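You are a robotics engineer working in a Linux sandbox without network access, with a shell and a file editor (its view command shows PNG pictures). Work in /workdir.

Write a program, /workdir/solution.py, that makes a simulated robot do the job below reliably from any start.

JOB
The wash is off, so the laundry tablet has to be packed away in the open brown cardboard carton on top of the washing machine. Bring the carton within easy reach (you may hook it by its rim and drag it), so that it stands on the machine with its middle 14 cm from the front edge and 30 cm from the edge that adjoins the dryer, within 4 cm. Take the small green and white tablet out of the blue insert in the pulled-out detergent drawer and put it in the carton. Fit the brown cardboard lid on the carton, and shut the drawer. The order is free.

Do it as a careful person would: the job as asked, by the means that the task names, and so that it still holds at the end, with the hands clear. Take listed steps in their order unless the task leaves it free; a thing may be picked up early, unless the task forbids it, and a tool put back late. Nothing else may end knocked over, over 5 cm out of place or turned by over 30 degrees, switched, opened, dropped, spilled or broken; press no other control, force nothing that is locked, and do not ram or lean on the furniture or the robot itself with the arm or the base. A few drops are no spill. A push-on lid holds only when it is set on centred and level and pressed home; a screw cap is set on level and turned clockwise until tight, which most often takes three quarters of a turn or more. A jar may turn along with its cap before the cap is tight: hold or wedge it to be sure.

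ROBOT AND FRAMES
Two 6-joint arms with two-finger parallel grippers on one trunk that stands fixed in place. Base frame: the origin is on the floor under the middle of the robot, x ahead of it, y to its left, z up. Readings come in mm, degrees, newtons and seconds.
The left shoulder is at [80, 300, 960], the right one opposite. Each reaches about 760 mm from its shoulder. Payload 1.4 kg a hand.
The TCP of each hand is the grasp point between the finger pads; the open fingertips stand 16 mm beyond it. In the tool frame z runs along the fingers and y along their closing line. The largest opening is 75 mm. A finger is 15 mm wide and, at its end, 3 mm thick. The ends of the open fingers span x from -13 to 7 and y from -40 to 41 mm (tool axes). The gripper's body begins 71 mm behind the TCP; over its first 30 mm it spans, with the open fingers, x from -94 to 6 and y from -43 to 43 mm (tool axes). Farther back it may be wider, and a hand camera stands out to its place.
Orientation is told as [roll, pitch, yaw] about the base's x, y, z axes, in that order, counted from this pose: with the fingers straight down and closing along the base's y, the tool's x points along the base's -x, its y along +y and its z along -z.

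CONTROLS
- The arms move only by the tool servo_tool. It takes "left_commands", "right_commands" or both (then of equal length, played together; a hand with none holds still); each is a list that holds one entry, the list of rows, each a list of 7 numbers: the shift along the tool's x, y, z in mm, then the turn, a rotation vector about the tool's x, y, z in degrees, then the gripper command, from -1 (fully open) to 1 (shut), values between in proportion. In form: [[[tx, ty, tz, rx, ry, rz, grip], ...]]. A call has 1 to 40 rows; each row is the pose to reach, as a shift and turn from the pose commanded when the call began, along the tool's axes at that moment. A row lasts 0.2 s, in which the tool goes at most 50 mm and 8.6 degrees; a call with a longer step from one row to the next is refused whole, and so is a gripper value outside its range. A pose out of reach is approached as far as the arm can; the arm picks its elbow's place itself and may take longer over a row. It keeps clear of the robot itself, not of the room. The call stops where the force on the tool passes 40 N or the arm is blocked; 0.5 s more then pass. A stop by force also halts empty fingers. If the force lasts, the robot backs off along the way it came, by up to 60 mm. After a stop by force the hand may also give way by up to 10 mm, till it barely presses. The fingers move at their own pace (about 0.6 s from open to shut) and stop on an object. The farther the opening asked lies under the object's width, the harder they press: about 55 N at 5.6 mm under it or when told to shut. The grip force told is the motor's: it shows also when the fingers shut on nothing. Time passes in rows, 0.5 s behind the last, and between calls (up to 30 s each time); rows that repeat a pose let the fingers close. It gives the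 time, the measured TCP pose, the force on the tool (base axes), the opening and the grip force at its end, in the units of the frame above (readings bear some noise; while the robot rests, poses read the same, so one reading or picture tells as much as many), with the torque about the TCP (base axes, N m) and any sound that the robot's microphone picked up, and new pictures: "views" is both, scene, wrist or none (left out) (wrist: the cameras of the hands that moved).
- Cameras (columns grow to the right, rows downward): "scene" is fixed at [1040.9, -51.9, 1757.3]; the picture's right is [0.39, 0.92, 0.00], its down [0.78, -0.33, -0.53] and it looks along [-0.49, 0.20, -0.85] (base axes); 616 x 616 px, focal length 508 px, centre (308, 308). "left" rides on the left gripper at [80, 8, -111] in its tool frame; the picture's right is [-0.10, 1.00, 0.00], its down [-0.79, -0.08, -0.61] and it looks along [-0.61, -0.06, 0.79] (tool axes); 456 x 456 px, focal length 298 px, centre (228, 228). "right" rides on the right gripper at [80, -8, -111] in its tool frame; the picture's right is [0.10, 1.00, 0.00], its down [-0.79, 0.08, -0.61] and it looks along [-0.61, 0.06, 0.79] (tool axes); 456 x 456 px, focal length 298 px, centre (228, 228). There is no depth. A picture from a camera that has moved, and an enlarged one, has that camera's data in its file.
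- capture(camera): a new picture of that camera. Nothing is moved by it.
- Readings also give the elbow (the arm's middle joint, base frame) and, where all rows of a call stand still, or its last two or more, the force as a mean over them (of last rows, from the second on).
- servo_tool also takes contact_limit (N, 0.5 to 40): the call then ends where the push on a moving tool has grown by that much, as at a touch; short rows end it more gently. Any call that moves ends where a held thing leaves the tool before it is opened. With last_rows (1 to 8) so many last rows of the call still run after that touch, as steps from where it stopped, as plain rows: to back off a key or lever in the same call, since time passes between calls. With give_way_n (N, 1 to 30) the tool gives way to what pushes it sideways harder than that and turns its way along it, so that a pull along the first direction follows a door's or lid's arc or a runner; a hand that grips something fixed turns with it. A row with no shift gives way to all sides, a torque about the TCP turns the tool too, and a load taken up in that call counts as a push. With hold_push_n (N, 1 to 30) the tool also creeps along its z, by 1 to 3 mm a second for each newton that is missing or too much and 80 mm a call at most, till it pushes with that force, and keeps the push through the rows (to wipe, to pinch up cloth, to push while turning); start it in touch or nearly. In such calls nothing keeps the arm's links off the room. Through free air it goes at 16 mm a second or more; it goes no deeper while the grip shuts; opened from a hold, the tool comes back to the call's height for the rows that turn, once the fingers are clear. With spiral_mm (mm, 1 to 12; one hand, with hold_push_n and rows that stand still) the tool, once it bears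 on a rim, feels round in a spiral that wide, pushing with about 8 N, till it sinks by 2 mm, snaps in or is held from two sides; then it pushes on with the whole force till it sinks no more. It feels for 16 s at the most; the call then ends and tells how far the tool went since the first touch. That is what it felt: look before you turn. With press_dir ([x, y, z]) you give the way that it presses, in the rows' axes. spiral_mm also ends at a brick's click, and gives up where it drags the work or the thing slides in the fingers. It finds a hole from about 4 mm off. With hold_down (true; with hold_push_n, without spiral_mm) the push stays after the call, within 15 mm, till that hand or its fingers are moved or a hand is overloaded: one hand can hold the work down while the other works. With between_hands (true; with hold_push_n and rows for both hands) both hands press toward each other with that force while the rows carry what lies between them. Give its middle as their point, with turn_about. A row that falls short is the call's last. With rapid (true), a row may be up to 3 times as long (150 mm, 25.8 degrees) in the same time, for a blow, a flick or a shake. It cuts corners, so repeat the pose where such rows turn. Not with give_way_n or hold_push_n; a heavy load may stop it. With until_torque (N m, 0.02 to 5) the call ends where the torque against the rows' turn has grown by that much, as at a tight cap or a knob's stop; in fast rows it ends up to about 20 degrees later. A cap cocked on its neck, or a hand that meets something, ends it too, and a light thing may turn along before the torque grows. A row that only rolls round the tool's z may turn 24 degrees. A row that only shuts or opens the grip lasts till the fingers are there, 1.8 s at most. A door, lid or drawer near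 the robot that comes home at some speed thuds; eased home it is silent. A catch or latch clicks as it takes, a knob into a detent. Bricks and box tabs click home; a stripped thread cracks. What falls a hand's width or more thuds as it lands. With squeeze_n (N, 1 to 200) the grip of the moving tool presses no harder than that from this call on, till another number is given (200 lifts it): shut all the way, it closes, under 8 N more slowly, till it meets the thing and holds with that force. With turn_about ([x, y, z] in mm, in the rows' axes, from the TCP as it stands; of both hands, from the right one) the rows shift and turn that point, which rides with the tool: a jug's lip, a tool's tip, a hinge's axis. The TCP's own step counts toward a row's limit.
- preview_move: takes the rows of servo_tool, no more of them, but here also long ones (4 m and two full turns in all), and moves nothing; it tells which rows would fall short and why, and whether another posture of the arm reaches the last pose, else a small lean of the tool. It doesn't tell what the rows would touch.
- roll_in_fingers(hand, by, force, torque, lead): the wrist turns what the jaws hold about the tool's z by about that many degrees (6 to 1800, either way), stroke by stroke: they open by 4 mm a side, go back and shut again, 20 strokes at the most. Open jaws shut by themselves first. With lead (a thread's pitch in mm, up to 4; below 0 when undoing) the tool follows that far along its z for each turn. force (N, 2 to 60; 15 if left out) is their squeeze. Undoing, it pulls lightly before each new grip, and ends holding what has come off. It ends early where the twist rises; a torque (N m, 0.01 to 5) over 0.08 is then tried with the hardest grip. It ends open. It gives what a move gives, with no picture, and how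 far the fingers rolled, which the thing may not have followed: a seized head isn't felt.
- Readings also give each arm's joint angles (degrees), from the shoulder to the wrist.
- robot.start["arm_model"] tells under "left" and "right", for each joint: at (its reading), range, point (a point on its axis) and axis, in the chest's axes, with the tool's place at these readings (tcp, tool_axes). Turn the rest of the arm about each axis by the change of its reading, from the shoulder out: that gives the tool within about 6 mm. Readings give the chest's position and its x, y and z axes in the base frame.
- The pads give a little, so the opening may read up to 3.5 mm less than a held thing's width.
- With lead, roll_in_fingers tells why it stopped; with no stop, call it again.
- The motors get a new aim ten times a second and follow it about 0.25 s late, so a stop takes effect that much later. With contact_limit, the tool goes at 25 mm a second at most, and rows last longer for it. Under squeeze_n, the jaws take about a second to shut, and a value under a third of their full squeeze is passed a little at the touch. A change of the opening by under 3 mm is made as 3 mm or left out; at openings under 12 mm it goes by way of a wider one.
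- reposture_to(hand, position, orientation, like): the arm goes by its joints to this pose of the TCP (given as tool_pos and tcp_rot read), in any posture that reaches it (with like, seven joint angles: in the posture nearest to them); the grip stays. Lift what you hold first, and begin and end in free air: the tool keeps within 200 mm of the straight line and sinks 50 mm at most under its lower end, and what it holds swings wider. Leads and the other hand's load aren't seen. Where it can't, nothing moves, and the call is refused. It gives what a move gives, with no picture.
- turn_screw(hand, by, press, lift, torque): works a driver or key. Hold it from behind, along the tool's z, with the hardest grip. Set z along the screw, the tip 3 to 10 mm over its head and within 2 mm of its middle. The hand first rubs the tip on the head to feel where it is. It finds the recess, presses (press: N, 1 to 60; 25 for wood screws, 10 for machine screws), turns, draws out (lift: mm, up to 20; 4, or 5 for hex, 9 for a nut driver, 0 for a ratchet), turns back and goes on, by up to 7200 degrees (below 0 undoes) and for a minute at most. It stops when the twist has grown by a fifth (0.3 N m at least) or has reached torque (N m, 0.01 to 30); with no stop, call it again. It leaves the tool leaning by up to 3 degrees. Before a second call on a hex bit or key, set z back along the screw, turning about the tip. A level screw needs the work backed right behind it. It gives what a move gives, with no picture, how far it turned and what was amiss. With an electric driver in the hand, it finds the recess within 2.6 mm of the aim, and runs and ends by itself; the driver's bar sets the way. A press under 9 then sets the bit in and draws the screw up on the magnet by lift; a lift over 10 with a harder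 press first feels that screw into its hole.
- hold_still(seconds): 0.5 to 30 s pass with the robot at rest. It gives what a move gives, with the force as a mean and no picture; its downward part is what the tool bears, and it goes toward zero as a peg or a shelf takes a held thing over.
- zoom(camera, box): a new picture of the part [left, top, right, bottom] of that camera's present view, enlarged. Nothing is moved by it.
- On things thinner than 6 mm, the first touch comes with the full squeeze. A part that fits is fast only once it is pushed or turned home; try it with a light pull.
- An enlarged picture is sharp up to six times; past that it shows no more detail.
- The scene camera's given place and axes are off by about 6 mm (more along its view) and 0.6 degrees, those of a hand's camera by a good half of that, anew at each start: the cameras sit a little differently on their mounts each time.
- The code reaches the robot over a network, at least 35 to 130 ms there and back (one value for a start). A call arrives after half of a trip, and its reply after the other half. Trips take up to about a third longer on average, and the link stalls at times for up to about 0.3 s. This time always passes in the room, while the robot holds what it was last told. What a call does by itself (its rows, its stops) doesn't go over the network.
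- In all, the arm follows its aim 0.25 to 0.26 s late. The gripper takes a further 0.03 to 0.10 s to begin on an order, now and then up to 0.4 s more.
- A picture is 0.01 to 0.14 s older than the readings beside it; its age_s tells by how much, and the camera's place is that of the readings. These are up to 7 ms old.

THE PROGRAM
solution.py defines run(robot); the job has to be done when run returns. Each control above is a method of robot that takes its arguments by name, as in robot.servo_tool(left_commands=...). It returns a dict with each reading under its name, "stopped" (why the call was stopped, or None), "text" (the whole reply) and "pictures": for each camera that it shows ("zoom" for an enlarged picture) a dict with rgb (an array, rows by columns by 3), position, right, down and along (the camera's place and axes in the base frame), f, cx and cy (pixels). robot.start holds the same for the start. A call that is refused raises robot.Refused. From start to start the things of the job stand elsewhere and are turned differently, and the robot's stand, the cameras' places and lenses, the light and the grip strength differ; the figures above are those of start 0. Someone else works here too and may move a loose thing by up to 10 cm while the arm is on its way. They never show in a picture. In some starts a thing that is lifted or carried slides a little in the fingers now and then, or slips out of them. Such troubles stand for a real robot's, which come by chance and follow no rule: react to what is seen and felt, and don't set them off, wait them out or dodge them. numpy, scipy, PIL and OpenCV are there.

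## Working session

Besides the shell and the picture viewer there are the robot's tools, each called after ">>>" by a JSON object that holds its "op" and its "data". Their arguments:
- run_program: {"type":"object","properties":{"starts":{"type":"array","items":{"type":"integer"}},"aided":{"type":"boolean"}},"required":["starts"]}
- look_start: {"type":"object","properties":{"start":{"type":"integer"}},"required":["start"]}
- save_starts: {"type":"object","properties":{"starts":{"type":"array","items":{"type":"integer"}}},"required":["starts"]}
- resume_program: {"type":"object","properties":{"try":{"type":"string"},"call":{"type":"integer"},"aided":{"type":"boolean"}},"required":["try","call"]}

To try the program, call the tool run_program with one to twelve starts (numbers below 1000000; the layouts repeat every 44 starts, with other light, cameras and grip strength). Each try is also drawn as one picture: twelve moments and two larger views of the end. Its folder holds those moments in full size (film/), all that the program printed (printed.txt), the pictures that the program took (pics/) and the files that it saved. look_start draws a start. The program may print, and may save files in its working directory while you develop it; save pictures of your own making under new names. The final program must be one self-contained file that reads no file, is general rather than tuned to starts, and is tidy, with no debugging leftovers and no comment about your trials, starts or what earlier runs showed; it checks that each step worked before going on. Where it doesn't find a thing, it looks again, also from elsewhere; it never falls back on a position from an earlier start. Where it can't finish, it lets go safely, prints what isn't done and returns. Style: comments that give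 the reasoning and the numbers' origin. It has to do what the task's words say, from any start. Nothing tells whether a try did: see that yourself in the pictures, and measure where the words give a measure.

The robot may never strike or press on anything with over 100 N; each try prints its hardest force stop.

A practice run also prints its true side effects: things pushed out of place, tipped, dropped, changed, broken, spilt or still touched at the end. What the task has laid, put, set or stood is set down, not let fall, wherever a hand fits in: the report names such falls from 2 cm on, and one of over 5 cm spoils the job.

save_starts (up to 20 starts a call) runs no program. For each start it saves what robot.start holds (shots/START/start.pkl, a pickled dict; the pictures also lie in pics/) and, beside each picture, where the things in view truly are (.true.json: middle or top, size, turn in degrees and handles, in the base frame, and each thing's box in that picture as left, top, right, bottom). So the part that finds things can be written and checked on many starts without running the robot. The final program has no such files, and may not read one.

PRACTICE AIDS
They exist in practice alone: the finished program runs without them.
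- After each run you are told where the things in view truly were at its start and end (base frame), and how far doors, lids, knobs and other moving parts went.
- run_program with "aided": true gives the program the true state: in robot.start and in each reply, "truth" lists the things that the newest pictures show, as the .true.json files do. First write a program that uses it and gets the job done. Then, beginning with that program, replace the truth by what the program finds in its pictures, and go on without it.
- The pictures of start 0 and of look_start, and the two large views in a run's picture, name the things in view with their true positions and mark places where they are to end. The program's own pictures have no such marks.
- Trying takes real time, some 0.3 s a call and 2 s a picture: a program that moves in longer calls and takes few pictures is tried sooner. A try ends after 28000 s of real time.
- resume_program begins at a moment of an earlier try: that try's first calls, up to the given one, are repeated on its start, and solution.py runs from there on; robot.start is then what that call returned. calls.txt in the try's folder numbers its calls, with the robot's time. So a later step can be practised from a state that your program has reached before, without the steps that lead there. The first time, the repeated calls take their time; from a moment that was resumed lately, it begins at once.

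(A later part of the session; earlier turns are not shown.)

```bash
cd /workdir; cat src/50_scene.py
```

```text
# ---------------------------------------------------------------- what stands where

FLAT_SPREAD = (8, 8, 1.5, 0.3, 0.3, 4)      # how far off a thing on the machine's top may be
SLID_SPREAD = (12, 12, 1.5, 0.3, 0.3, 7)    # one that has just been slid
INSERT_SPREAD = (8, 8, 0.3, 0.1, 0.1, 4)    # the insert, which lies loose in the drawer
FREE_SPREAD = (9, 9, 9, 4, 4, 4)            # one on the carton
HELD_SPREAD = (8, 8, 8, 6, 6, 4)            # one in the hand, about its grasp
ARM_SPREAD = (8, 8, 8, 2.5, 2.5, 2.5)       # and the hand itself, from where it is read
SURE = 0.75                                 # share of the edges in sight that a true fit has


def levelled(pose, size):
    return standing(*pose[:2, 3], TOP + size[2] / 2, yaw_of(pose))


def displacement(a, b):
    """How far a box's corner has gone at the most between two poses."""
    return norm(placed(a, corners(LID)) - placed(b, corners(LID))).max()


class Scene:
    """Finds the things and keeps their poses in the base frame."""

    def __init__(self, link, arms):
        self.link, self.arms = link, arms
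        self.camera_error, self.white, self.overview = np.zeros(6), None, None
        self.machine = self.carton = self.lid = self.soap = self.insert = self.tablet = None
        self.drawer_out, self.packed = DRAWER_TRAVEL, False

    # -- pictures

    def view(self, picture):
        view = View(picture, self.camera_error, self.white)
        for arm in self.arms.values():
            view.hide_balls(*arm.balls())
        return view

    def wide_view(self):
        self.picture = self.link.call("capture", camera="scene")["pictures"]["scene"]
        self.overview = self.view(self.picture)
        return self.overview

    def close_view(self, point, radius):
        """An enlarged picture of what lies within a radius of a point."""
        whole = self.overview
        size = whole.cover.shape[0]
        side = int(np.clip(2 * radius * whole.focal / whole.depth(point), size / 6, size))
        left, top = (int(np.clip(c - side / 2, 0, size - side)) for c in whole.pixels(point))
        reply = self.link.call("zoom", camera="scene", box=[left, top, left + side, top + side])
        return self.view(reply["pictures"]["zoom"])

    def hand_view(self, arm):
        view = View(self.link.call("capture", camera=arm.hand)["pictures"][arm.hand])
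        balls = hand_balls(arm.opening)
        view.hide_balls(placed(arm.pose, balls[:, :3]), balls[:, 3] - 3)
        return view

    def hidden(self, centres, radii, points):
        """The share of the points that balls (..., n, 3) hide from the scene camera."""
        rays = points - self.overview.eye
        lengths = norm(rays)
        centres = centres - self.overview.eye
        along = centres @ np.swapaxes(rays / lengths[..., None], -1, -2)
        covers = (norm(centres)[..., None] ** 2 - along ** 2 < (radii[:, None] + 6) ** 2)
        return (covers & (along < lengths[..., None, :])).any(-2).mean(-1)

    # -- finding

    def find_box(self, view, size, beside=(), hiding=()):
        """A box that stands on the machine beside others, and maybe behind some; or None."""
        others = [*beside, *hiding]
        for strict in (1.0, 0.6, 0.35):
            fits = [fit_box(view, pose, size, FLAT_SPREAD, others)
                    for pose in search_box(view, self.machine, size, others, strict)]
            fits = [fit for fit in fits if fit[2] > 0.3 and all(footprint_gap(fit[0], size, *box) > -12 for box in beside)]
            pose, support, _ = max(fits, key=lambda fit: fit[1] * fit[2] ** 0.3, default=(None, 0, 0))
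            if support >= SURE:
                return pose
        return None

    def locate(self):
        """Finds the machine and trues the camera; tells whether that worked."""
        self.camera_error = np.zeros(6)
        view = self.wide_view()
        machine = find_machine(view)
        if machine is None:
            return False
        self.machine = machine
        x, y = combinations(np.linspace(LEFT + 20, RIGHT - 20, 30), np.linspace(FRONT + 40, BACK - 20, 30))
        spots = view.pixels(placed(machine, np.stack([x, y, 0 * x + TOP], -1)))
        colours = np.stack([sample(np.float32(self.picture["rgb"][..., i]), spots) for i in range(3)], -1)
        self.white = np.median(colours[sample(view.bright, spots) > 0.8], 0)
        view, boxes = self.view(self.picture), []
        for size in (CARTON, LID):
            pose = self.find_box(view, size, boxes)
            if pose is not None:
                spot = view.on_level(view.pixels(pose[:3, 3]), TOP + size[2] / 2)
                boxes.append((standing(*spot, yaw_of(pose)), size))
        self.camera_error, self.machine = calibrate(view, machine, boxes)
        self.overview = self.view(self.picture)
        self.insert = self.machine @ shift(z=INSERT_RIM - INSERT[2] / 2)
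        return True

    def sight_boxes(self):
        """Carton and lid, anywhere on the machine's top; None for one that isn't found."""
        carton = self.find_box(self.overview, CARTON)
        return carton, self.find_box(self.overview, LID, [] if carton is None else [(carton, CARTON)])

    def sight_soap(self):
        """Notes the soap, to keep clear of it; out of sight, it stays where it was seen."""
        for patch in blobs(cv2.GaussianBlur(self.overview.lime, (0, 0), 1.5) > 0.09):
            spots = self.overview.on_level(patch, TOP + 0.7 * SOAP[2])
            (x, y), (length, width), yaw = cv2.minAreaRect(np.float32(spots[:, :2]))
            if 1200 < length * width < 12000 and self.inset(np.array([x, y, TOP])) > -100:
                self.soap = standing(x, y, TOP + SOAP[2] / 2, yaw), np.array([length, width, SOAP[2]])
                break

    def survey(self):
        """Finds the things in the whole picture and measures them in enlarged ones."""
        self.wide_view()
        self.sight_soap()
        # What held before is tried first, since a shut carton may pass for an open one.
        attempts = (self.find_covered, self.find_apart) if self.covered else (self.find_apart, self.find_covered)
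        if not any(attempt() for attempt in attempts):
            raise Unseen("the carton and the lid aren't both to be seen")

    def find_apart(self):
        """Measures carton and lid where each stands on the machine; tells whether they do."""
        rough_carton, rough_lid = self.sight_boxes()
        if rough_carton is None or rough_lid is None:
            return False
        carton = self.measure(rough_carton, CARTON, FLAT_SPREAD, [(rough_lid, LID)])
        lid = self.measure(rough_lid, LID, FLAT_SPREAD, [(rough_carton, CARTON)])
        if lid is None:                     # it may have tipped over an edge
            lid = self.measure(rough_lid, LID, FREE_SPREAD, [(rough_carton, CARTON)])
        if carton is None or lid is None:
            return False
        self.carton, self.lid = levelled(carton, CARTON), levelled(lid, LID)
        return True

    def find_covered(self):
        guesses = search_box(self.overview, self.machine, CARTON, strict=0.6)[:2]
        return self.measure_covered(guesses + ([] if self.carton is None else [self.carton]))

    def measure_covered(self, guesses):
        """Measures a lid on the carton, seated or askew, and the carton by what shows below it."""
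        if not guesses:
            return False
        view = self.close_view(guesses[0][:3, 3] + [0, 0, 20], 195)
        lid = self.fit_on_top(view, guesses)
        if lid is None:
            return False
        carton, support, _ = max((fit_box(view, guess, CARTON, FLAT_SPREAD, [(lid, LID)])
                                  for guess in [*guesses, levelled(lid, CARTON)]), key=lambda fit: fit[1])
        if support >= SURE - 0.15:
            self.carton, self.lid = levelled(carton, CARTON), lid
        return support >= SURE - 0.15

    def fit_on_top(self, view, cartons):
        """The lid's pose, tried from all the ways it may lie on a carton that stands about there."""
        ways = np.stack(combinations((0, -1, 1), (0, -1, 1), (0,)), -1)
        starts = [*askew(SKIRT * ways, 17 * ways), *askew(SKIRT * ways[1:], 40 * ways[1:]), shift(z=SKIRT) @ SEAT]
        fits = [fit_box(view, carton @ start, LID, FREE_SPREAD, behind=[(carton, CARTON)])
                for carton in cartons for start in starts]
        x, y = combinations(*(np.linspace(-0.42, 0.42, 12) * side for side in LID[:2]))
        for lid, support, _ in sorted(fits, key=lambda fit: -fit[1]):
            # An open carton has nearly the outline of a shut one, but a dark inside.
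            spots = placed(lid, np.stack([x, y, 0 * x + LID[2] / 2], -1))
            face = sample(view.bright, view.pixels(spots[view.shows(spots)]))
            if support >= SURE and len(face) and np.percentile(face, 10) > 0.7 * np.percentile(face, 90):
                return lid
        return None

    @property
    def covered(self):
        return self.lid is not None and self.lid[2, 3] > RIM - 2 * LID[2]

    def low_sides(self):
        """The carton's sides toward which the lid slopes; a skirt on the rim makes 7 degrees or more."""
        normal = (inverse(self.carton) @ self.lid)[:3, 2]
        return [np.sign(normal[i]) * np.eye(3)[i] for i in (0, 1) if abs(normal[i]) > np.sin(np.radians(3.3))]

    @property
    def seated(self):
        return self.covered and not self.low_sides() and self.lid[2, 3] < (self.carton @ SEAT)[2, 3] + SKIRT / 2

    def measure(self, guess, size, spread, others=(), behind=()):
        """A box's pose from an enlarged picture: None if it isn't there, the guess if it is hidden."""
        pose, support, share = fit_box(self.close_view(guess[:3, 3], 165), guess, size, spread, others, behind)
        if share < 0.15:
            return guess
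        return pose if support >= SURE - 0.05 else None

    def measure_held(self, tool, held, **around):
        """The lid in a hand that holds it about so; its skirt's foot and top edge are easily mixed up."""
        guess = tool @ held
        pose, support = fit_box_loosely(self.close_view(guess[:3, 3], 165), guess, LID, HELD_SPREAD,
                                        inverse(held)[:3, 3], np.outer((0, -12, 12), (0, 0, 1)), **around)
        if support < SURE - 0.05:
            raise Setback("the lid isn't to be seen in the hand")
        return pose

    def shape(self, thing):
        """A thing as a box to be fitted: its pose, its size, its outline's look, and what may lie behind."""
        return {"carton": (self.carton, CARTON, TAN_EDGE, [(self.lid, LID)]),
                "lid": (self.lid, LID, TAN_EDGE, [(self.carton, CARTON)]),
                "insert": (self.insert, INSERT, BLUE_EDGE, []),
                "drawer": (*self.drawer_blocks(self.drawer_out)[0], BRIGHT_EDGE, [])}[thing]

    def hand_error(self, arm, view, thing, point):
        """How far beside a point on a thing the hand has to aim to meet it; also trues the view.

        The hand's camera shares the error of the arm's readings, up to 20 mm at the fingertips, so
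        it sees the thing where the readings have to go.  An unsure fit gives no correction.
        """
        pose, size, look, behind = self.shape(thing)
        pivot = placed(inverse(pose) @ arm.pose, [[0, 0, -HAND_LENGTH / 2]])[0]
        steps = 11 * np.array([(0, 0), (1, 0), (-1, 0), (0, 1), (0, -1)]) @ view.camera[:3, :2].T
        # The lid has a dark seam just under its top edge, so only its outline is trusted.
        seen, support = fit_box_loosely(view, pose, size, ARM_SPREAD, pivot, steps,
                                        look=look, behind=behind, creases=thing != "lid")
        error = seen @ inverse(pose) if support > 0.5 else np.eye(4)
        print("fix", thing, round(support, 2), (placed(seen @ inverse(pose), [point])[0] - point).round())
        view.camera = inverse(error) @ view.camera
        return placed(error, [point])[0] - point

    def stands_still(self, thing):
        """Someone else works here, so carton and lid are looked at again just before they are touched."""
        if thing not in ("carton", "lid"):
            return True
        pose, size, _, near = self.shape(thing)
        now = self.measure(pose, size, FLAT_SPREAD, *(((), near) if self.covered else (near, ())))
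        return now is not None and displacement(now, pose) < 12

    def find_carton(self, lid=None):
        """Finds the carton anew while a hand is at work, maybe with the lid in it."""
        lid = [(self.lid if lid is None else lid, LID)]
        found = self.find_box(self.wide_view(), CARTON, hiding=lid)
        found = None if found is None else self.measure(found, CARTON, FLAT_SPREAD, lid)
        if found is None:
            raise Unseen("the carton isn't to be seen any more")
        self.carton = levelled(found, CARTON)

    def follow_lid(self, step):
        """Measures the lid after a finger has slid by that step on it; tells whether it was found."""
        if self.covered:
            return self.measure_covered([moved(share * step) @ self.carton for share in (0.7, 1, 0.3)])
        self.lid = moved(0.95 * step) @ self.lid
        now = self.measure(self.lid, LID, SLID_SPREAD, [(self.carton, CARTON)])
        if now is not None:
            self.lid = levelled(now, LID)
        return now is not None

    def sight_tablet(self, view, least=10):
        """The tablet's pose by its green top, if least mm of its width show, on whatever it lies on."""
        green = cv2.GaussianBlur(view.green / (view.bright + 0.15), (0, 0), 1.5)
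        surfaces = ((TOP + LID[2], self.on_lid), (TOP, self.on_top), (INSERT_FLOOR, self.in_drawer))
        for patch in blobs(green > 0.17):
            for floor, holds in surfaces:
                spots = view.on_level(patch, floor + TABLET[2] - 2)
                (x, y), sides, yaw = cv2.minAreaRect(np.float32(spots[:, :2]))
                if holds(np.array([x, y, floor])) and least < min(sides) and 25 < max(sides) < 70:
                    return standing(x, y, floor + TABLET[2] / 2, yaw + 90 * (sides[1] > sides[0]))
        return None

    def find_tablet(self):
        """Looks all over the machine, then closely; a tablet out of sight stays where it was seen."""
        seen = self.sight_tablet(self.overview)
        if seen is not None or not self.packed:
            view = self.close_view((self.insert if seen is None else seen)[:3, 3], 100)
            closer = self.sight_tablet(view)
            seen = seen if closer is None else closer
            insert, support, _ = fit_box(view, self.insert, INSERT, INSERT_SPREAD, self.drawer_blocks(self.drawer_out)[:1],
                                         look=BLUE_EDGE)
            if support >= SURE - 0.15:      # its round corners bear nothing out
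                self.insert = standing(*insert[:2, 3], self.insert[2, 3], yaw_of(insert))
        self.note_tablet(seen)

    def check_drawer(self):
        """A drawer whose blue insert still shows isn't shut."""
        y = np.arange(-INSERT_HALF, FRONT, 5.0)
        spots = placed(self.machine, np.stack([0 * y, y, 0 * y + INSERT_RIM], -1))
        blue = sample(cv2.GaussianBlur(self.overview.blue, (0, 0), 1.5), self.overview.pixels(spots)) > 0.09
        if blue.sum() > 2:
            self.drawer_out = max(self.drawer_out, DRAWER_TRAVEL - INSERT_HALF - y[blue].min())

    def note_tablet(self, seen):
        if seen is not None:
            self.tablet = seen
            self.packed = (np.abs((inverse(self.carton) @ seen)[:3, 3]) < CARTON / 2).all()

    # -- places

    def local(self, points):
        return placed(inverse(self.machine), np.reshape(points, (-1, 3))).reshape(np.shape(points))

    def inset(self, points):
        """How far points lie within the machine's flat top, seen from above."""
        x, y = np.moveaxis(self.local(points)[..., :2], -1, 0)
        return np.min([x - LEFT, RIGHT - x, y - SHOULDER, BACK - y], 0)

    def on_top(self, point):
        return self.inset(point) > 0

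    def on_lid(self, point):
        return self.lid is not None and distance_to([(self.lid, LID)], point[None])[0] < 3

    def in_drawer(self, point):
        x, y, _ = self.local(point)
        return abs(x) < PANEL_HALF and PANEL_FACE < y < FRONT

    def footing(self, poses, size, load=(0.0, 0.0)):
        """How far an upright box may be out of place before a load on it tips it off the top.

        The load must lie within the part of the outline that the top bears.  That part shrinks at
        a stroke when a side slips over an edge, so it is tried on smaller tops too.
        """
        run = np.linspace(-0.5, 0.5, 25)
        ring = np.array([p for t in run for p in ((t, -0.5, 0), (t, 0.5, 0), (-0.5, t, 0), (0.5, t, 0))]) * size
        ways = np.radians(np.arange(0, 360, 7.5))
        reach = np.float32((ring[:, :2] - load) @ np.array([np.cos(ways), np.sin(ways)]))
        inset = self.inset(placed(poses, ring))[..., None]
        return np.min([less + np.maximum(np.where(inset > less, reach, -100).max(-2).min(-1), 0)
                       for less in (0, 8, 16, 24)], 0)

    def way(self, start, end, size, other):
        """Poses that take a box over the top past another and the small things, straight or in a bow."""
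        loose = self.tablet is not None and not self.packed and self.tablet[2, 3] < TOP + TABLET[2]
        tablet = (self.tablet, TABLET) if loose and self.on_top(self.tablet[:3, 3]) else None
        run = np.linspace(0, 1, 11)
        step = end[:3, 3] - start[:3, 3]
        aside = np.cross([0, 0, 1], step) / max(norm(step), 1)
        yaws = yaw_of(start) + run * wrapped(yaw_of(end) - yaw_of(start))
        for bow in (0, 35, -35, 70, -70, 120, -120):
            spots = start[:3, 3] + np.outer(run, step) + np.outer(4 * bow * run * (1 - run), aside)
            poses = standing(*spots.T, yaws)
            margins = [WALL - 10 - self.local(placed(poses, corners(size)))[..., 1].max(-1)]
            margins += [footprint_gap(poses, size, *box) - spare
                        for box, spare in ((other, 10), (self.soap, 18), (tablet, 35)) if box is not None]
            if all((margin >= min(0, margin[0] - 2)).all() for margin in margins):
                footing = self.footing(poses, size)
                if footing.min() >= min(30, footing[0] - 2, footing[-1] - 2):
                    return poses
        return None

    def off_goal(self, poses):
        return norm(self.local(poses[..., :3, 3])[..., :2] - GOAL)

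    @property
    def stage(self):
        """Where the open carton is to stand.  Fitting the lid pushes it on by about 14 mm, and a
        shut carton is far easier pushed than pulled, so this is short of the goal."""
        goal = placed(self.machine, [[*GOAL, TOP]])[0]
        toward = min((arm_base(hand) - goal for hand in HANDS), key=norm) * [1, 1, 0]
        return goal + 14 * toward / norm(toward)

    def off_stage(self, poses):
        return norm(poses[..., :2, 3] - self.stage[:2])

    def beyond_goal(self, poses):
        """How far a thing would have to be pulled toward the robot."""
        goal = placed(self.machine, [[*GOAL, TOP]])[0]
        return (poses[..., :3, 3] - goal) @ (goal - self.stage) / norm(goal - self.stage)

    def drawer_blocks(self, out):
        """The drawer's panel first, then its handle, tray and insert."""
        frame = self.machine @ shift(y=DRAWER_TRAVEL - out)
        parts = [block((-PANEL_HALF, PANEL_FACE, 740), (PANEL_HALF, PANEL_FACE + 13, PANEL_TOP), frame),
                 block((-43, PANEL_FACE - 32, 768), (43, PANEL_FACE, 782), frame)]
        if out > 10:
            parts += [block((-80, PANEL_FACE, 720), (80, FRONT, INSERT_FLOOR - 2), frame),
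                      *hollow(frame @ inverse(self.machine) @ self.insert, INSERT, 3)[:4]]
        return parts

    def blocks(self, arm, carton=True, lid=True, drawer=True):
        """All that an arm has to keep clear of."""
        other = next(a for a in self.arms.values() if a is not arm)
        base, shoulder = arm_base(arm.hand), arm_base(other.hand)
        found = [block((LEFT, FRONT, 0), (RIGHT, BACK, TOP), self.machine),
                 block((RIGHT, FRONT - 25, 0), (RIGHT + 620, BACK, TOP), self.machine),     # dryer
                 block((100, FRONT - 30, 0), (RIGHT, FRONT, 803), self.machine),            # dial, keys, door
                 block((-2000, WALL, 0), (2000, WALL + 500, 2500), self.machine),
                 block(BEAM[0] - 12, BEAM[1] + 12),         # the robot itself keeps this far from it
                 block((-75, -30, 850), (-15, 30, 2000)),
                 block(base - [35, 35, 100], base + [35, 35, 20]),
                 block(shoulder - [60, 60, 100], shoulder + [80, 60, 110]),
                 *other.hull()]
        if self.soap is not None:
            found.append(self.soap)
        if drawer:
            found += self.drawer_blocks(self.drawer_out)
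        if carton and self.carton is not None:
            found += hollow(self.carton, CARTON, CARD)
        if lid and self.lid is not None:
            found.append((self.lid, LID))
        return found
```

```bash
cd /workdir; cat src/60_plan.py
```

```text
# ---------------------------------------------------------------- planning

# A plan for one hand: its cost, the arm, and the tool's poses in their order.
Plan = namedtuple("Plan", "cost arm poses")
NO_PLAN = Plan(np.inf, None, None)

WALL_GAP = 50.0                             # opening round the carton's wall: 24 mm a side
LID_GAP = 62.0                              # and round the lid's edge: 18 mm a side
LID_BITE = 19.0                             # how far the fingertips reach in under and over the lid
OVERHANG = 30.0                             # of the lid as it is laid on: the finger stays outside
NUDGE_GAP = 16.0                            # two tips, one over the other, can't both miss a skirt
STAND_OFF = 16.0                            # the fingertips may truly be this far ahead of their reading
NEAR_GOAL, GOOD_ENOUGH = 25.0, 32.0         # the rest of the 40 mm is for the errors of measuring
NEAR_STAGE = 17.0
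ROOMY = 16.0                                # a plan that costs less has about half its margins to spare


def cheapest(arm, paths, cost):
    if not cost.size:
        return NO_PLAN
    best = np.unravel_index(np.argmin(cost), cost.shape)
    return Plan(cost[best], arm, paths[best])


def cheapest_few(cost, most=None):
    """The places of the finite costs, the cheapest first."""
    return np.argsort(cost)[:np.isfinite(cost).sum()][:most]


def best_of(plans):
    return min(plans, key=lambda plan: plan.cost, default=NO_PLAN)


def backed(tools, back, up):
    return shift(z=up) @ tools @ shift(z=-back)


def tip_at(spots, axes, inset=0.0):
    """Tool poses that put the point inset mm behind the fingertips on the spots."""
    return moved(spots) @ axes @ shift(z=inset - TIP)


def off_axis(tools, point):
    """Degrees between a point and the axis of the hand's camera."""
    sight = placed(inverse(tools @ HAND_CAMERA), [point])[..., 0, :]
    return np.degrees(np.arccos(sight[..., 2] / norm(sight)))


def wall_grasps():
    """Pinches of the carton's walls in its frame, the TCP 13 mm under the rim, and their costs."""
    side, along, slant, roll = combinations((0, 90, 180, 270), np.linspace(-1, 1, 9), np.arange(21, 160, 6), (0, 180))
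    length, width = (np.where(side % 180, CARTON[1 - i], CARTON[i]) / 2 for i in (0, 1))
    grasps = (turn("z", side) @ shift(along * (length - 24), width - CARD / 2, CARTON[2] / 2 - 13)
              @ pointing(0, slant, roll))
    room = hand_room(grasps, hollow(np.eye(4), CARTON, CARD), WALL_GAP)
    cost = tight(room - 6, 12) + 2 * along ** 2 + np.abs(slant - 90) / 25
    return grasps[np.isfinite(cost)], cost[np.isfinite(cost)]


def lid_grasps():
    """Pinches of the lid's edge in its frame: the grasps, the way out through that edge, and costs."""
    edge, along, slant, roll = combinations((0, 90, 180, 270), (-1, -0.7, -0.35, 0, 0.35, 0.7, 1),
                                            np.arange(-45, 46, 15), (-90, 90))
    depth, length = (np.where(edge % 180, LID[1 - i], LID[i]) / 2 for i in (0, 1))
    frame = turn("z", edge)
    grasps = frame @ shift(depth, along * (length - 14)) @ pointing(180 + slant, 0, roll) @ shift(z=LID_BITE - TIP)
    out = frame[:, :3, 0].round()
    room = hand_room(askew(0 * out, OVERHANG * out) @ grasps, hollow(np.eye(4), CARTON, CARD), WIDEST)
    cost = (tight(room - 5, 6) + tight(hand_room(grasps, [(np.eye(4), LID)], LID[2], FINGERS) - 12, 10)
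            + (slant / 20) ** 2 + 2 * along ** 2 + 8 * along ** 4)
    good = np.isfinite(cost)
    return grasps[good], out[good], cost[good]


def lid_fittings(out):
    """The four ways (..., 4, stages, 4, 4) to lay on the lid held toward out, in the carton's frame.

    It leans to one side by more than the skirt's height and comes down 14 mm beyond that wall.
    It is drawn 8 mm past the touch, which pulls the carton square, and levelled while the pull
    goes on, so that the other skirt passes its wall.  The far skirt lies on the rim throughout.
    """
    lean, beyond, lift = np.array([(25, 14, 50), (25, 14, 7), (25, -8, 7), (0, -22, 1)]).T[..., None]
    out = out[..., None, None, :] * np.array([1, 1, -1, -1])[:, None, None]
    side = np.cross([0, 0, 1], out) * np.array([1, -1, 1, -1])[:, None, None]
    lids = askew(10 * out + lean * side, OVERHANG * out + beyond * side)
    return shift(z=lift[:, 0]) @ lids @ turn("z", np.array([[0], [0], [180], [180]]))


class Planner:
    """Searches hand poses and places for the things.  It moves nothing."""

    def __init__(self, scene, arms):
        self.scene, self.arms = scene, list(arms.values())
        self.wall_grasps, self.lid_grasps = wall_grasps(), lid_grasps()

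    def on_machine(self, x, y, height, yaw):
        """Upright poses at places in the machine's frame; the yaw counts in the base frame."""
        x, y = np.broadcast_arrays(x, y)
        return standing(*placed(self.scene.machine, np.stack([x, y, 0 * x + height], -1)).T, yaw)

    def rest(self, arm):
        """Folded poses clear of the work, those first that hide the least of it from the camera."""
        scene = self.scene
        swing, shoulder, elbow = combinations(np.arange(-100, 101, 20.0), (-50, -30, -10), (105, 130))
        joints = np.stack([swing, shoulder, elbow, 0 * swing + 70, 0 * swing, 0 * swing], -1)
        x, y, z = combinations(np.linspace(LEFT - 40, RIGHT - 40, 9), np.linspace(-40, BACK - 20, 9), (TOP - 40, RIM))
        work = placed(scene.machine, np.stack([x, y, z], -1))
        centres, radii = arm_balls(arm.hand, joints, WIDEST)
        # The other arm needs the room over the top and along its edges, up to a carried lid's height.
        room = block((LEFT - 80, -40, TOP - 40), (RIGHT, BACK - 100, RIM + 150), scene.machine)
        apart = (distance_to([room], centres) - radii).min(-1)
        cost = (200 * scene.hidden(centres, radii, work) + np.abs(swing) / 25 + np.maximum(80 - apart, 0) / 8
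                + tight(arm.clearance(joints, scene.blocks(arm), WIDEST) - 25, 30) + tight(joint_slack(joints), 30))
        return arm_frames(arm.hand, joints[cheapest_few(cost)])[3]

    # -- sliding and dragging

    def slide(self, way):
        """A shut fingertip on the lid, which is to go a way: its poses from pressing to lifting."""
        scene = self.scene
        x, y = combinations(np.linspace(-1, 1, 5) * (LID[0] / 2 - 22), np.linspace(-1, 1, 5) * (LID[1] / 2 - 20))
        borne = np.array([scene.footing(way[[0, len(way) // 2, -1]], LID, load).min() for load in zip(x, y)])
        spots, cost = np.stack([x, y, 0 * x + LID[2] / 2], -1), np.hypot(x, y) / 12 + tight(borne - 15, 25)
        if scene.covered and len(way) > 1:
            # Friction alone hardly moves the shut carton, so the tip had best hang over its trailing edge.
            back = (inverse(way[-1]) @ way[0])[:3, 3] * [1, 1, 0]
            rays = placed(turn("z", np.arange(-30, 31, 10)), [back / norm(back)])[:, 0]
            reach = np.abs(rays / (LID / 2 + 13))
            square = np.abs(back / norm(back))[np.argmax(reach, -1)]
            spots = np.vstack([spots, rays / reach.max(-1)[:, None] + [0, 0, LID[2] / 2 - 5]])
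            cost = np.append(cost + 100, np.abs(np.arange(-30, 31, 10)) / 4 + tight(square - 0.6, 0.4))
        spot, aside, dip, roll = combinations(cheapest_few(cost), (-25, 0, 25), (78, 65, 52, 40, 31, 24), (0, 90, -90))
        spots = np.swapaxes(placed(way, spots[spot]), 0, 1)
        cost = cost[spot] + ((78 - dip) / 14) ** 2 + np.abs(aside) / 25 + np.abs(roll) / 45
        plans = []
        for arm in self.arms:
            heading = bearing(arm.hand, spots[:, len(way) // 2]) + aside
            touch = tip_at(spots, pointing(heading, dip, roll)[:, None])
            paths = np.concatenate([shift(z=40) @ touch[:, :1], touch, shift(z=30) @ touch[:, -1:]], 1)
            bent = tip_at(spots[:, 0], pointing(heading, dip - 6, roll))        # the wrist gives as it presses
            above = hand_room(bent, [(way[0], LID)], 0, FINGER_ENDS)
            blocks = scene.blocks(arm, lid=False, carton=not scene.covered)
            plans.append(cheapest(arm, paths, cost + tight(above - 3, 10)
                                  + arm.rate(paths, blocks, 0, 12, skip=FINGER_ENDS)))
        return best_of(plans)

    def drag(self, way):
        """A pinch of the carton's wall that takes it a way: its poses from above it to above it."""
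        grasps, cost = self.wall_grasps
        held = way @ grasps[:, None]
        paths = np.concatenate([backed(held[:, :1], 40, 35), held, backed(held[:, -1:], 40, 35)], 1)
        return best_of(cheapest(arm, paths, cost + arm.rate(paths, self.scene.blocks(arm, carton=False), WALL_GAP, 12))
                       for arm in self.arms)

    # -- the tablet

    def peek(self, point):
        """A pose from which a hand's camera looks down on a point, as steeply as the arm allows."""
        plans = []
        for arm in self.arms:
            back, aside, height, dip, roll = combinations(np.arange(0, 201, 40), (-60, 0, 60), (170, 230, 290),
                                                          np.arange(30, 121, 15), (0, 60, -60, 100, -100))
            frame = moved(point) @ turn("z", bearing(arm.hand, point))
            tools = frame @ shift(-back, aside, height) @ pointing(0, dip, roll) @ moved(-HAND_CAMERA[:3, 3])
            low = placed(inverse(tools @ HAND_CAMERA), [point])[:, 0, 1] > 0        # where the fingers are in the way
            cost = 40 * np.hypot(back, aside) / height + tight(27 - off_axis(tools, point), 12) + height / 100 + 20 * low
            tools, cost = tools[np.isfinite(cost), None], cost[np.isfinite(cost)]
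            plans.append(cheapest(arm, tools, cost + arm.rate(tools, self.scene.blocks(arm), WIDEST, 25)))
        return best_of(plans)

    def pick_tablet(self, arm, tablet):
        """Above the tablet and round it, the tips 2 mm over the floor; with the width taken and the play."""
        scene = self.scene
        way, skew, dip, lean = combinations((0, 90, 180, 270), (-24, -12, 0, 12, 24), np.arange(40, 115, 6), (-12, 0, 12))
        grasps = tablet @ pointing(way + skew, dip) @ turn("x", lean) @ shift(z=7 - TIP)
        paths = np.stack([backed(grasps, 30, 35), backed(grasps, 12, 14), grasps], 1)
        cost = (skew / 12) ** 2 + (lean / 6) ** 2 + ((dip - 90) / 20) ** 2
        floor = tablet[2, 3] - TABLET[2] / 2
        # The floor that the tablet lies on is meant to be neared, so the blocks end below it.
        blocks = [(pose @ shift(z=-12) if abs(pose[2, 3] + size[2] / 2 - floor) < 4 else pose, size)
                  for pose, size in scene.blocks(arm)]
        options = []
        for across, play in itertools.product((0, 1), (26, 20, 15)):
            chosen = way % 180 == 90 * (1 - across)
            rating = arm.rate(paths[chosen], blocks, TABLET[across] + play, 2) + (26 - play) ** 2 / 20
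            options.append((cheapest(arm, paths[chosen], cost[chosen] + rating), TABLET[across], play))
        return min(options, key=lambda option: option[0].cost)

    def put_tablet(self, arm, carton, gap, margin=0.0):
        """From above the rim down to the carton's floor.  Far out the hand has to come in flatter."""
        walls = hollow(carton, CARTON, CARD)[:4]
        x, y, aside, dip, roll = combinations(np.linspace(-60, 60, 7), np.linspace(-26, 26, 5), np.linspace(-30, 30, 5),
                                              (46, 52, 58, 65, 74, 84), np.linspace(-90, 90, 9))
        spots = placed(carton, np.stack([x, y, 0 * x + CARD + 18 - CARTON[2] / 2], -1))
        frames = moved(spots) @ turn("z", bearing(arm.hand, spots) + aside)
        ends = frames @ pointing(0, dip, roll) @ shift(z=7 - TIP)
        cost = arm.rate(ends[:, None], [], gap, 0, margin) + np.hypot(x, y) / 30 + np.abs(roll) / 45
        able = np.isfinite(cost)
        cost[able] += tight(hand_room(ends[able], walls, gap) - 8 - margin, 15)
        i, back, flatter = combinations(cheapest_few(cost, 40), (0, 25, 50), (0, 12, 24, 36))
        up = np.linspace(1, 0, 5)[:, None]
        paths = np.swapaxes(frames[i] @ shift(-back * up, 0, 114 * up) @ pointing(0, dip[i] - flatter * up, roll[i])
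                            @ shift(z=7 - TIP), 0, 1)
        cost = (cost[i] / 2 + flatter / 14 + tight(hand_room(paths, walls, gap).min(-1) - 8 - margin, 15)
                + arm.rate(paths, self.scene.blocks(arm, carton=False), gap, 10, margin, FINGER_ENDS))
        return cheapest(arm, paths, cost)

    def relay_tablet(self, pick, gap, other):
        """From above down to a free place on the machine's top where the other hand can take it."""
        scene, arm = self.scene, pick.arm
        x, y, yaw = combinations(np.arange(LEFT + 45, RIGHT - 40, 25), np.arange(SHOULDER + 45, 400, 25), np.arange(0, 360, 20))
        places = self.on_machine(x, y, TOP + TABLET[2] / 2, yaw)
        things = [(scene.carton, CARTON), (scene.lid, LID)] + [scene.soap] * (scene.soap is not None)
        cost = (tight(distance_to(things, places[:, :3, 3]) - 45, 40)
                + tight(640 - norm(places[:, :2, 3] - arm_base(other.hand)[:2]), 250))
        places, cost = places[np.isfinite(cost)], cost[np.isfinite(cost)]
        paths = shift(z=np.array([55, 25, 3])) @ (places @ inverse(scene.tablet) @ pick.poses[-1])[:, None]
        cost += arm.rate(paths, scene.blocks(arm), gap, 10, skip=FINGERS)
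        for i in cheapest_few(cost, 30):
            if self.pick_tablet(other, places[i])[0].cost < 25:
                return paths[i]
        return None

    def packing_way(self, pickers, relay=None):
        """A way for the carton to a place near its goal where the tablet can be set down in it."""
        scene = self.scene
        stage = scene.local(scene.stage)
        x, y, twist = combinations(stage[0] + np.arange(-224, 161, 32), stage[1] + np.arange(-64, 241, 32),
                                   (0, -30, 30, -60, 60))
        places = self.on_machine(x, y, TOP + CARTON[2] / 2, yaw_of(scene.carton) + twist)
        reach = np.min([norm(places[:, :2, 3] - arm_base(arm.hand)[:2]) for arm, _ in pickers], 0)
        cost = (np.minimum(scene.off_stage(places), 60) / 6 + scene.off_stage(places) / 60 + np.abs(twist) / 15
                + norm(places[:, :2, 3] - scene.carton[:2, 3]) / 60 + tight(640 - reach, 90)
                + tight(scene.footing(places, CARTON) - 40, 20)
                + tight(footprint_gap(places, CARTON, scene.lid, LID) - 15, 15))
        if relay is not None:
            cost += tight(footprint_gap(places, CARTON, relay[-1], 0 * TABLET) - 55, 20)
        for i in cheapest_few(cost, 200):
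            way = scene.way(scene.carton, places[i], CARTON, (scene.lid, LID))
            if (way is not None and any(self.put_tablet(arm, places[i], gap, 3).cost < ROOMY + 4 for arm, gap in pickers)
                    and np.isfinite(self.drag(way[:6]).cost)):
                return way
        return None

    def clearing_way(self):
        """A way for the lid to the machine's front left, where it leaves the carton room."""
        scene = self.scene
        x, y = combinations(np.arange(-60, 41, 20.0), np.arange(170, 300, 20.0))
        places = self.on_machine(x, y, TOP + LID[2] / 2, yaw_of(scene.lid))
        cost = x / 4 + y / 8 + tight(scene.footing(places, LID) - 35, 20)
        for i in cheapest_few(cost):
            if norm(places[i, :2, 3] - scene.lid[:2, 3]) < 30:
                break
            way = scene.way(scene.lid, places[i], LID, (scene.carton, CARTON))
            if way is not None and np.isfinite(self.slide(way[:6]).cost):
                return way
        return None

    # -- the drawer

    def push_drawer(self):
        """A shut fingertip on the panel, beside or over the handle: before it, on it, and home."""
        scene = self.scene
        spot, aside, dip, roll = combinations(range(3), np.arange(-70, 71, 10), np.arange(0, 71, 10), np.arange(-90, 91, 30))
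        x, z = np.array([(-64, 790), (0, 801), (64, 790)])[spot].T
        axes = pointing(90 + aside, dip, roll)
        home = scene.machine @ tip_at(np.stack([x, 0 * x + PANEL_FACE + DRAWER_TRAVEL, z], -1), axes)
        back = np.array([scene.drawer_out + 30, scene.drawer_out, scene.drawer_out / 2, 0])
        paths = moved(-back[:, None] * scene.machine[:3, 1]) @ home[:, None]
        # A push across the fingers bends the soft wrist, so they should point along the runners.
        cost = 40 * (1 - axes[:, 1, 2]) + np.abs(x) / 40 + np.abs(roll) / 90
        cost += tight(hand_room(home, scene.drawer_blocks(0)[1:], 0) - 3, 8)
        cost += tight(hand_room(home, scene.blocks(self.arms[0], drawer=False)[:1], 0, FINGER_ENDS) - 6, 15)
        paths, cost = paths[np.isfinite(cost)], cost[np.isfinite(cost)]
        return best_of(cheapest(arm, paths, cost + arm.rate(paths, scene.blocks(arm, drawer=False), 0, 6, skip=FINGER_ENDS))
                       for arm in self.arms)

    # -- the lid

    def lid_picks(self, arm, lids, margin):
        """For each place of the lid and each grasp: the poses to look from, before it, on it and lifted,
        and a cost.  Till the hand's camera has looked, the lower finger stays above the machine."""
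        grasps, _, cost = self.lid_grasps
        dips = np.array([3.0, 12.0])
        tools = shift(z=3) @ lids[:, None, None] @ grasps[:, None] @ turn("x", np.outer(grasps[:, 2, 1], dips))
        paths = np.stack([backed(tools, 50, 50), backed(tools, 45, 0), tools, backed(tools, 0, 85)], -3)
        rating = np.full(tools.shape[:3], np.inf)
        over = self.scene.inset((tools @ shift(z=TIP))[..., :3, 3]) < -8
        blocks = self.scene.blocks(arm, lid=False, carton=False)
        rating[over] = 2 * arm.rate(paths[over], blocks, LID_GAP, 3 + margin, margin)
        # The robot refuses to near its beam, and the hand's error may add 20 mm toward that.
        rating += dips / 4 + 2 * tight(hand_room(paths[..., 1:3, :, :], [block(*BEAM)], LID_GAP).min(-1) - 25, 30)
        best = np.argmin(rating, -1)
        return np.take_along_axis(paths, best[..., None, None, None, None], 2)[:, :, 0], rating.min(-1) + cost

    def nudge(self, carton, lid, out, length):
        """Fingertips that push the lid's skirt on one side in by a length: clear of it, close, and done."""
        along, aside, dip, roll = combinations((-0.25, 0, 0.25), np.arange(-165, 181, 15),
                                               (4, 12, 22, 34, 48, 62, 76), (-90, 90))
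        cost = 60 * along ** 2 + (dip / 28) ** 2
        # A lid that is turned on the carton is pushed toward the end that stands out.
        along = np.clip(along - 0.15 * wrapped(yaw_of(lid) - yaw_of(carton), 180), -0.7, 0.7)
        inward = -carton[:3, :3] @ out
        lid = lid @ turn("z", 180 * (lid[:3, 0] @ carton[:3, 0] < 0))
        spots = placed(lid, (out + along[:, None] * np.cross([0, 0, 1], out)) * LID / 2)
        axes = pointing(np.degrees(np.arctan2(inward[1], inward[0])) + aside, dip, roll)
        # Fingers that come from the side or from above touch with their flanks.
        askance = 1 - axes[:, :3, 2] @ inward
        touch = tip_at(spots - np.outer(10 * np.minimum(askance, 1), inward), axes)
        paths = moved(np.outer((-2 * STAND_OFF, -STAND_OFF, length), inward)) @ touch[:, None]
        cost += 12 * askance + tight(1.35 - askance, 0.3) + 15 * (off_axis(paths[:, 0], lid[:3, 3]) > 60)
        cost += tight(hand_room(touch, [(lid, LID), (carton, CARTON)], NUDGE_GAP, FINGER_ENDS) - 5, 10)
        paths, cost = paths[np.isfinite(cost)], cost[np.isfinite(cost)]
        return best_of(cheapest(arm, paths, cost + arm.rate(paths, self.scene.blocks(arm, carton=False, lid=False),
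                                                            NUDGE_GAP, 14)) for arm in self.arms)

    def seating_way(self, sides):
        """A way for the lid, still askew and taking the carton along, to where a low side can be reached."""
        scene = self.scene
        x, y = combinations(np.arange(-20, 280, 30.0), np.arange(160, 470, 30.0))
        places = self.on_machine(x, y, TOP + CARTON[2] / 2, yaw_of(scene.carton))
        on_carton, steps = inverse(scene.carton) @ scene.lid, (inverse(scene.carton) @ places)[:, :3, 3]
        # Moved toward a low side, the lid would slide off.
        cost = (norm(steps) / 20 + tight(scene.footing(places, CARTON) - 45, 20)
                + tight(0.3 * norm(steps) - (steps @ np.transpose(sides)).max(-1), 1))
        for i in cheapest_few(cost):
            cost[i] += min(self.nudge(places[i], places[i] @ on_carton, side, 20).cost for side in sides)
        ways = (scene.way(scene.carton, places[i], CARTON, None) for i in cheapest_few(cost))
        return next((way @ on_carton for way in ways if way is not None), None)

    def lay_lid(self, arm, grasp, carton):
        """The lid's poses while it is laid on, so that it can be pushed home; None if there are none."""
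        grasps, outs, _ = self.lid_grasps
        best, least = None, np.inf
        for lids in carton @ lid_fittings(outs[grasp]):
            cost = arm.rate((lids @ grasps[grasp])[None], self.scene.blocks(arm, carton=False, lid=False), LID[2], 6)[0]
            if cost < least:
                # The lid overhangs toward out, and at first also toward the side that it leans to.
                first, last = (inverse(carton) @ lids[[0, -1]])[:, :3, 3] * [1, 1, 0]
                side = ((first - last) / norm(first - last)).round()
                out = np.cross([0, 0, 1], side) * np.sign(np.cross([0, 0, 1], side) @ last)
                after = carton @ moved(-18 * side - 8 * out)
                home, spare = (self.nudge(after, after @ askew(SKIRT * way, OVERHANG * way), way, OVERHANG).cost
                               for way in (out, side))
                cost += home + min(spare / 2, 8) + self.scene.off_goal(after) / 4
            if cost < least:
                best, least = lids, cost
        return best

    def yielding_way(self, lid):
        """A way for the carton to the nearest place where it lets the lid pass to a pose."""
        scene = self.scene
        passage = scene.way(scene.lid, lid, LID, None)
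        if passage is None:
            return None
        x, y = combinations(np.arange(100, 361, 20.0), np.arange(160, 461, 20.0))
        places = self.on_machine(x, y, TOP + CARTON[2] / 2, yaw_of(scene.carton))
        cost = (norm(places[:, :2, 3] - scene.carton[:2, 3]) / 10 + tight(scene.footing(places, CARTON) - 40, 10)
                + tight(footprint_gap(passage[:, None], LID, places, CARTON).min(0) - 20, 15))
        ways = (scene.way(scene.carton, places[i], CARTON, (scene.lid, LID)) for i in cheapest_few(cost, 25))
        return next((way for way in ways if way is not None and np.isfinite(self.drag(way).cost)), None)

    def lid_plans(self):
        """Where lid and carton should stand for one grasp to take the lid up and put it on.

        Yields the pick and the two places, the cheapest first; a place is None where the thing
        can stay.  Places yet to be reached get wider margins, since they are reached only roughly.
        """
        scene = self.scene
        grasps, outs, _ = self.lid_grasps
        x, y = np.hstack([combinations(np.arange(-50, 151, 20.0), np.arange(124, 185, 10.0)),
                          combinations(np.arange(-77, -20, 10.0), np.arange(190, 460, 30.0))])
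        lids = self.on_machine(x, y, TOP + LID[2] / 2, yaw_of(scene.lid))
        # A slide of a few mm would be lost in the arm's softness.
        worthwhile = (scene.footing(lids, LID) >= 23) & (norm(lids[:, :2, 3] - scene.lid[:2, 3]) > 15)
        lids = np.concatenate([[scene.lid], lids[worthwhile]])
        lid_cost = 20 + norm(lids[:, :2, 3] - scene.lid[:2, 3]) / 60 + tight(scene.footing(lids, LID) - 21, 20)
        lid_cost += [25 * (scene.way(scene.lid, lid, LID, (scene.carton, CARTON)) is None) for lid in lids]
        lid_cost[0] = tight(scene.footing(scene.lid, LID) - 4, 1)
        # Failing all places at the stage, the lid is put on elsewhere and the shut carton moved.
        stage = scene.stage
        ring = [(0, 0), *itertools.product((10, 28, 56, 90, 130), range(0, 360, 60))]
        spot, twist = combinations(range(len(ring)), np.arange(-90, 90, 15.0))
        radius, way = np.array(ring)[spot].T
        spots = placed(moved(stage) @ turn("z", yaw_of(scene.machine) + way) @ shift(radius), [[0, 0, CARTON[2] / 2]])[:, 0]
        cartons = np.concatenate([[scene.carton], standing(*spots.T, yaw_of(scene.carton) + twist)])
        off = scene.off_stage(cartons)
        carton_cost = (np.append(0, 20 + np.abs(twist) / 8) + off / 4 + 45 * (off > NEAR_STAGE)
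                       + np.maximum(scene.beyond_goal(cartons), 0) + tight(scene.footing(cartons, CARTON) - 40, 10))
        apart = footprint_gap(lids[:, None], LID, cartons, CARTON) - 12
        apart[0, 0] += 8
        base = lid_cost[:, None] + carton_cost + tight(apart, 10)

        options = []
        for arm in self.arms:
            picks, pick_cost = (np.concatenate(parts) for parts in
                                zip(self.lid_picks(arm, lids[:1], 0), self.lid_picks(arm, lids[1:], 4)))
            useful = cheapest_few(pick_cost.min(0), 70)
            if not len(useful):
                continue
            paths = cartons[:, None, None, None] @ lid_fittings(outs[useful])[:, :, (0, 1, 3)] @ grasps[useful, None, None]
            slack = np.append(0, np.full(len(cartons) - 1, 6))[:, None, None]
            fit_cost = arm.rate(paths, scene.blocks(arm)[:1], LID[2], 8, slack).min(-1)
            total = pick_cost[:, None, useful] + fit_cost
            for i, j in np.argwhere(np.isfinite(base + total.min(-1))):
                g = useful[np.argmin(total[i, j])]
                options.append((Plan(base[i, j] + total[i, j].min(), arm, picks[i, g]), g, i, j))
        for pick, g, i, j in sorted(options, key=lambda option: option[0].cost):
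            yield pick, g, lids[i] if i else None, cartons[j] if j else None
```

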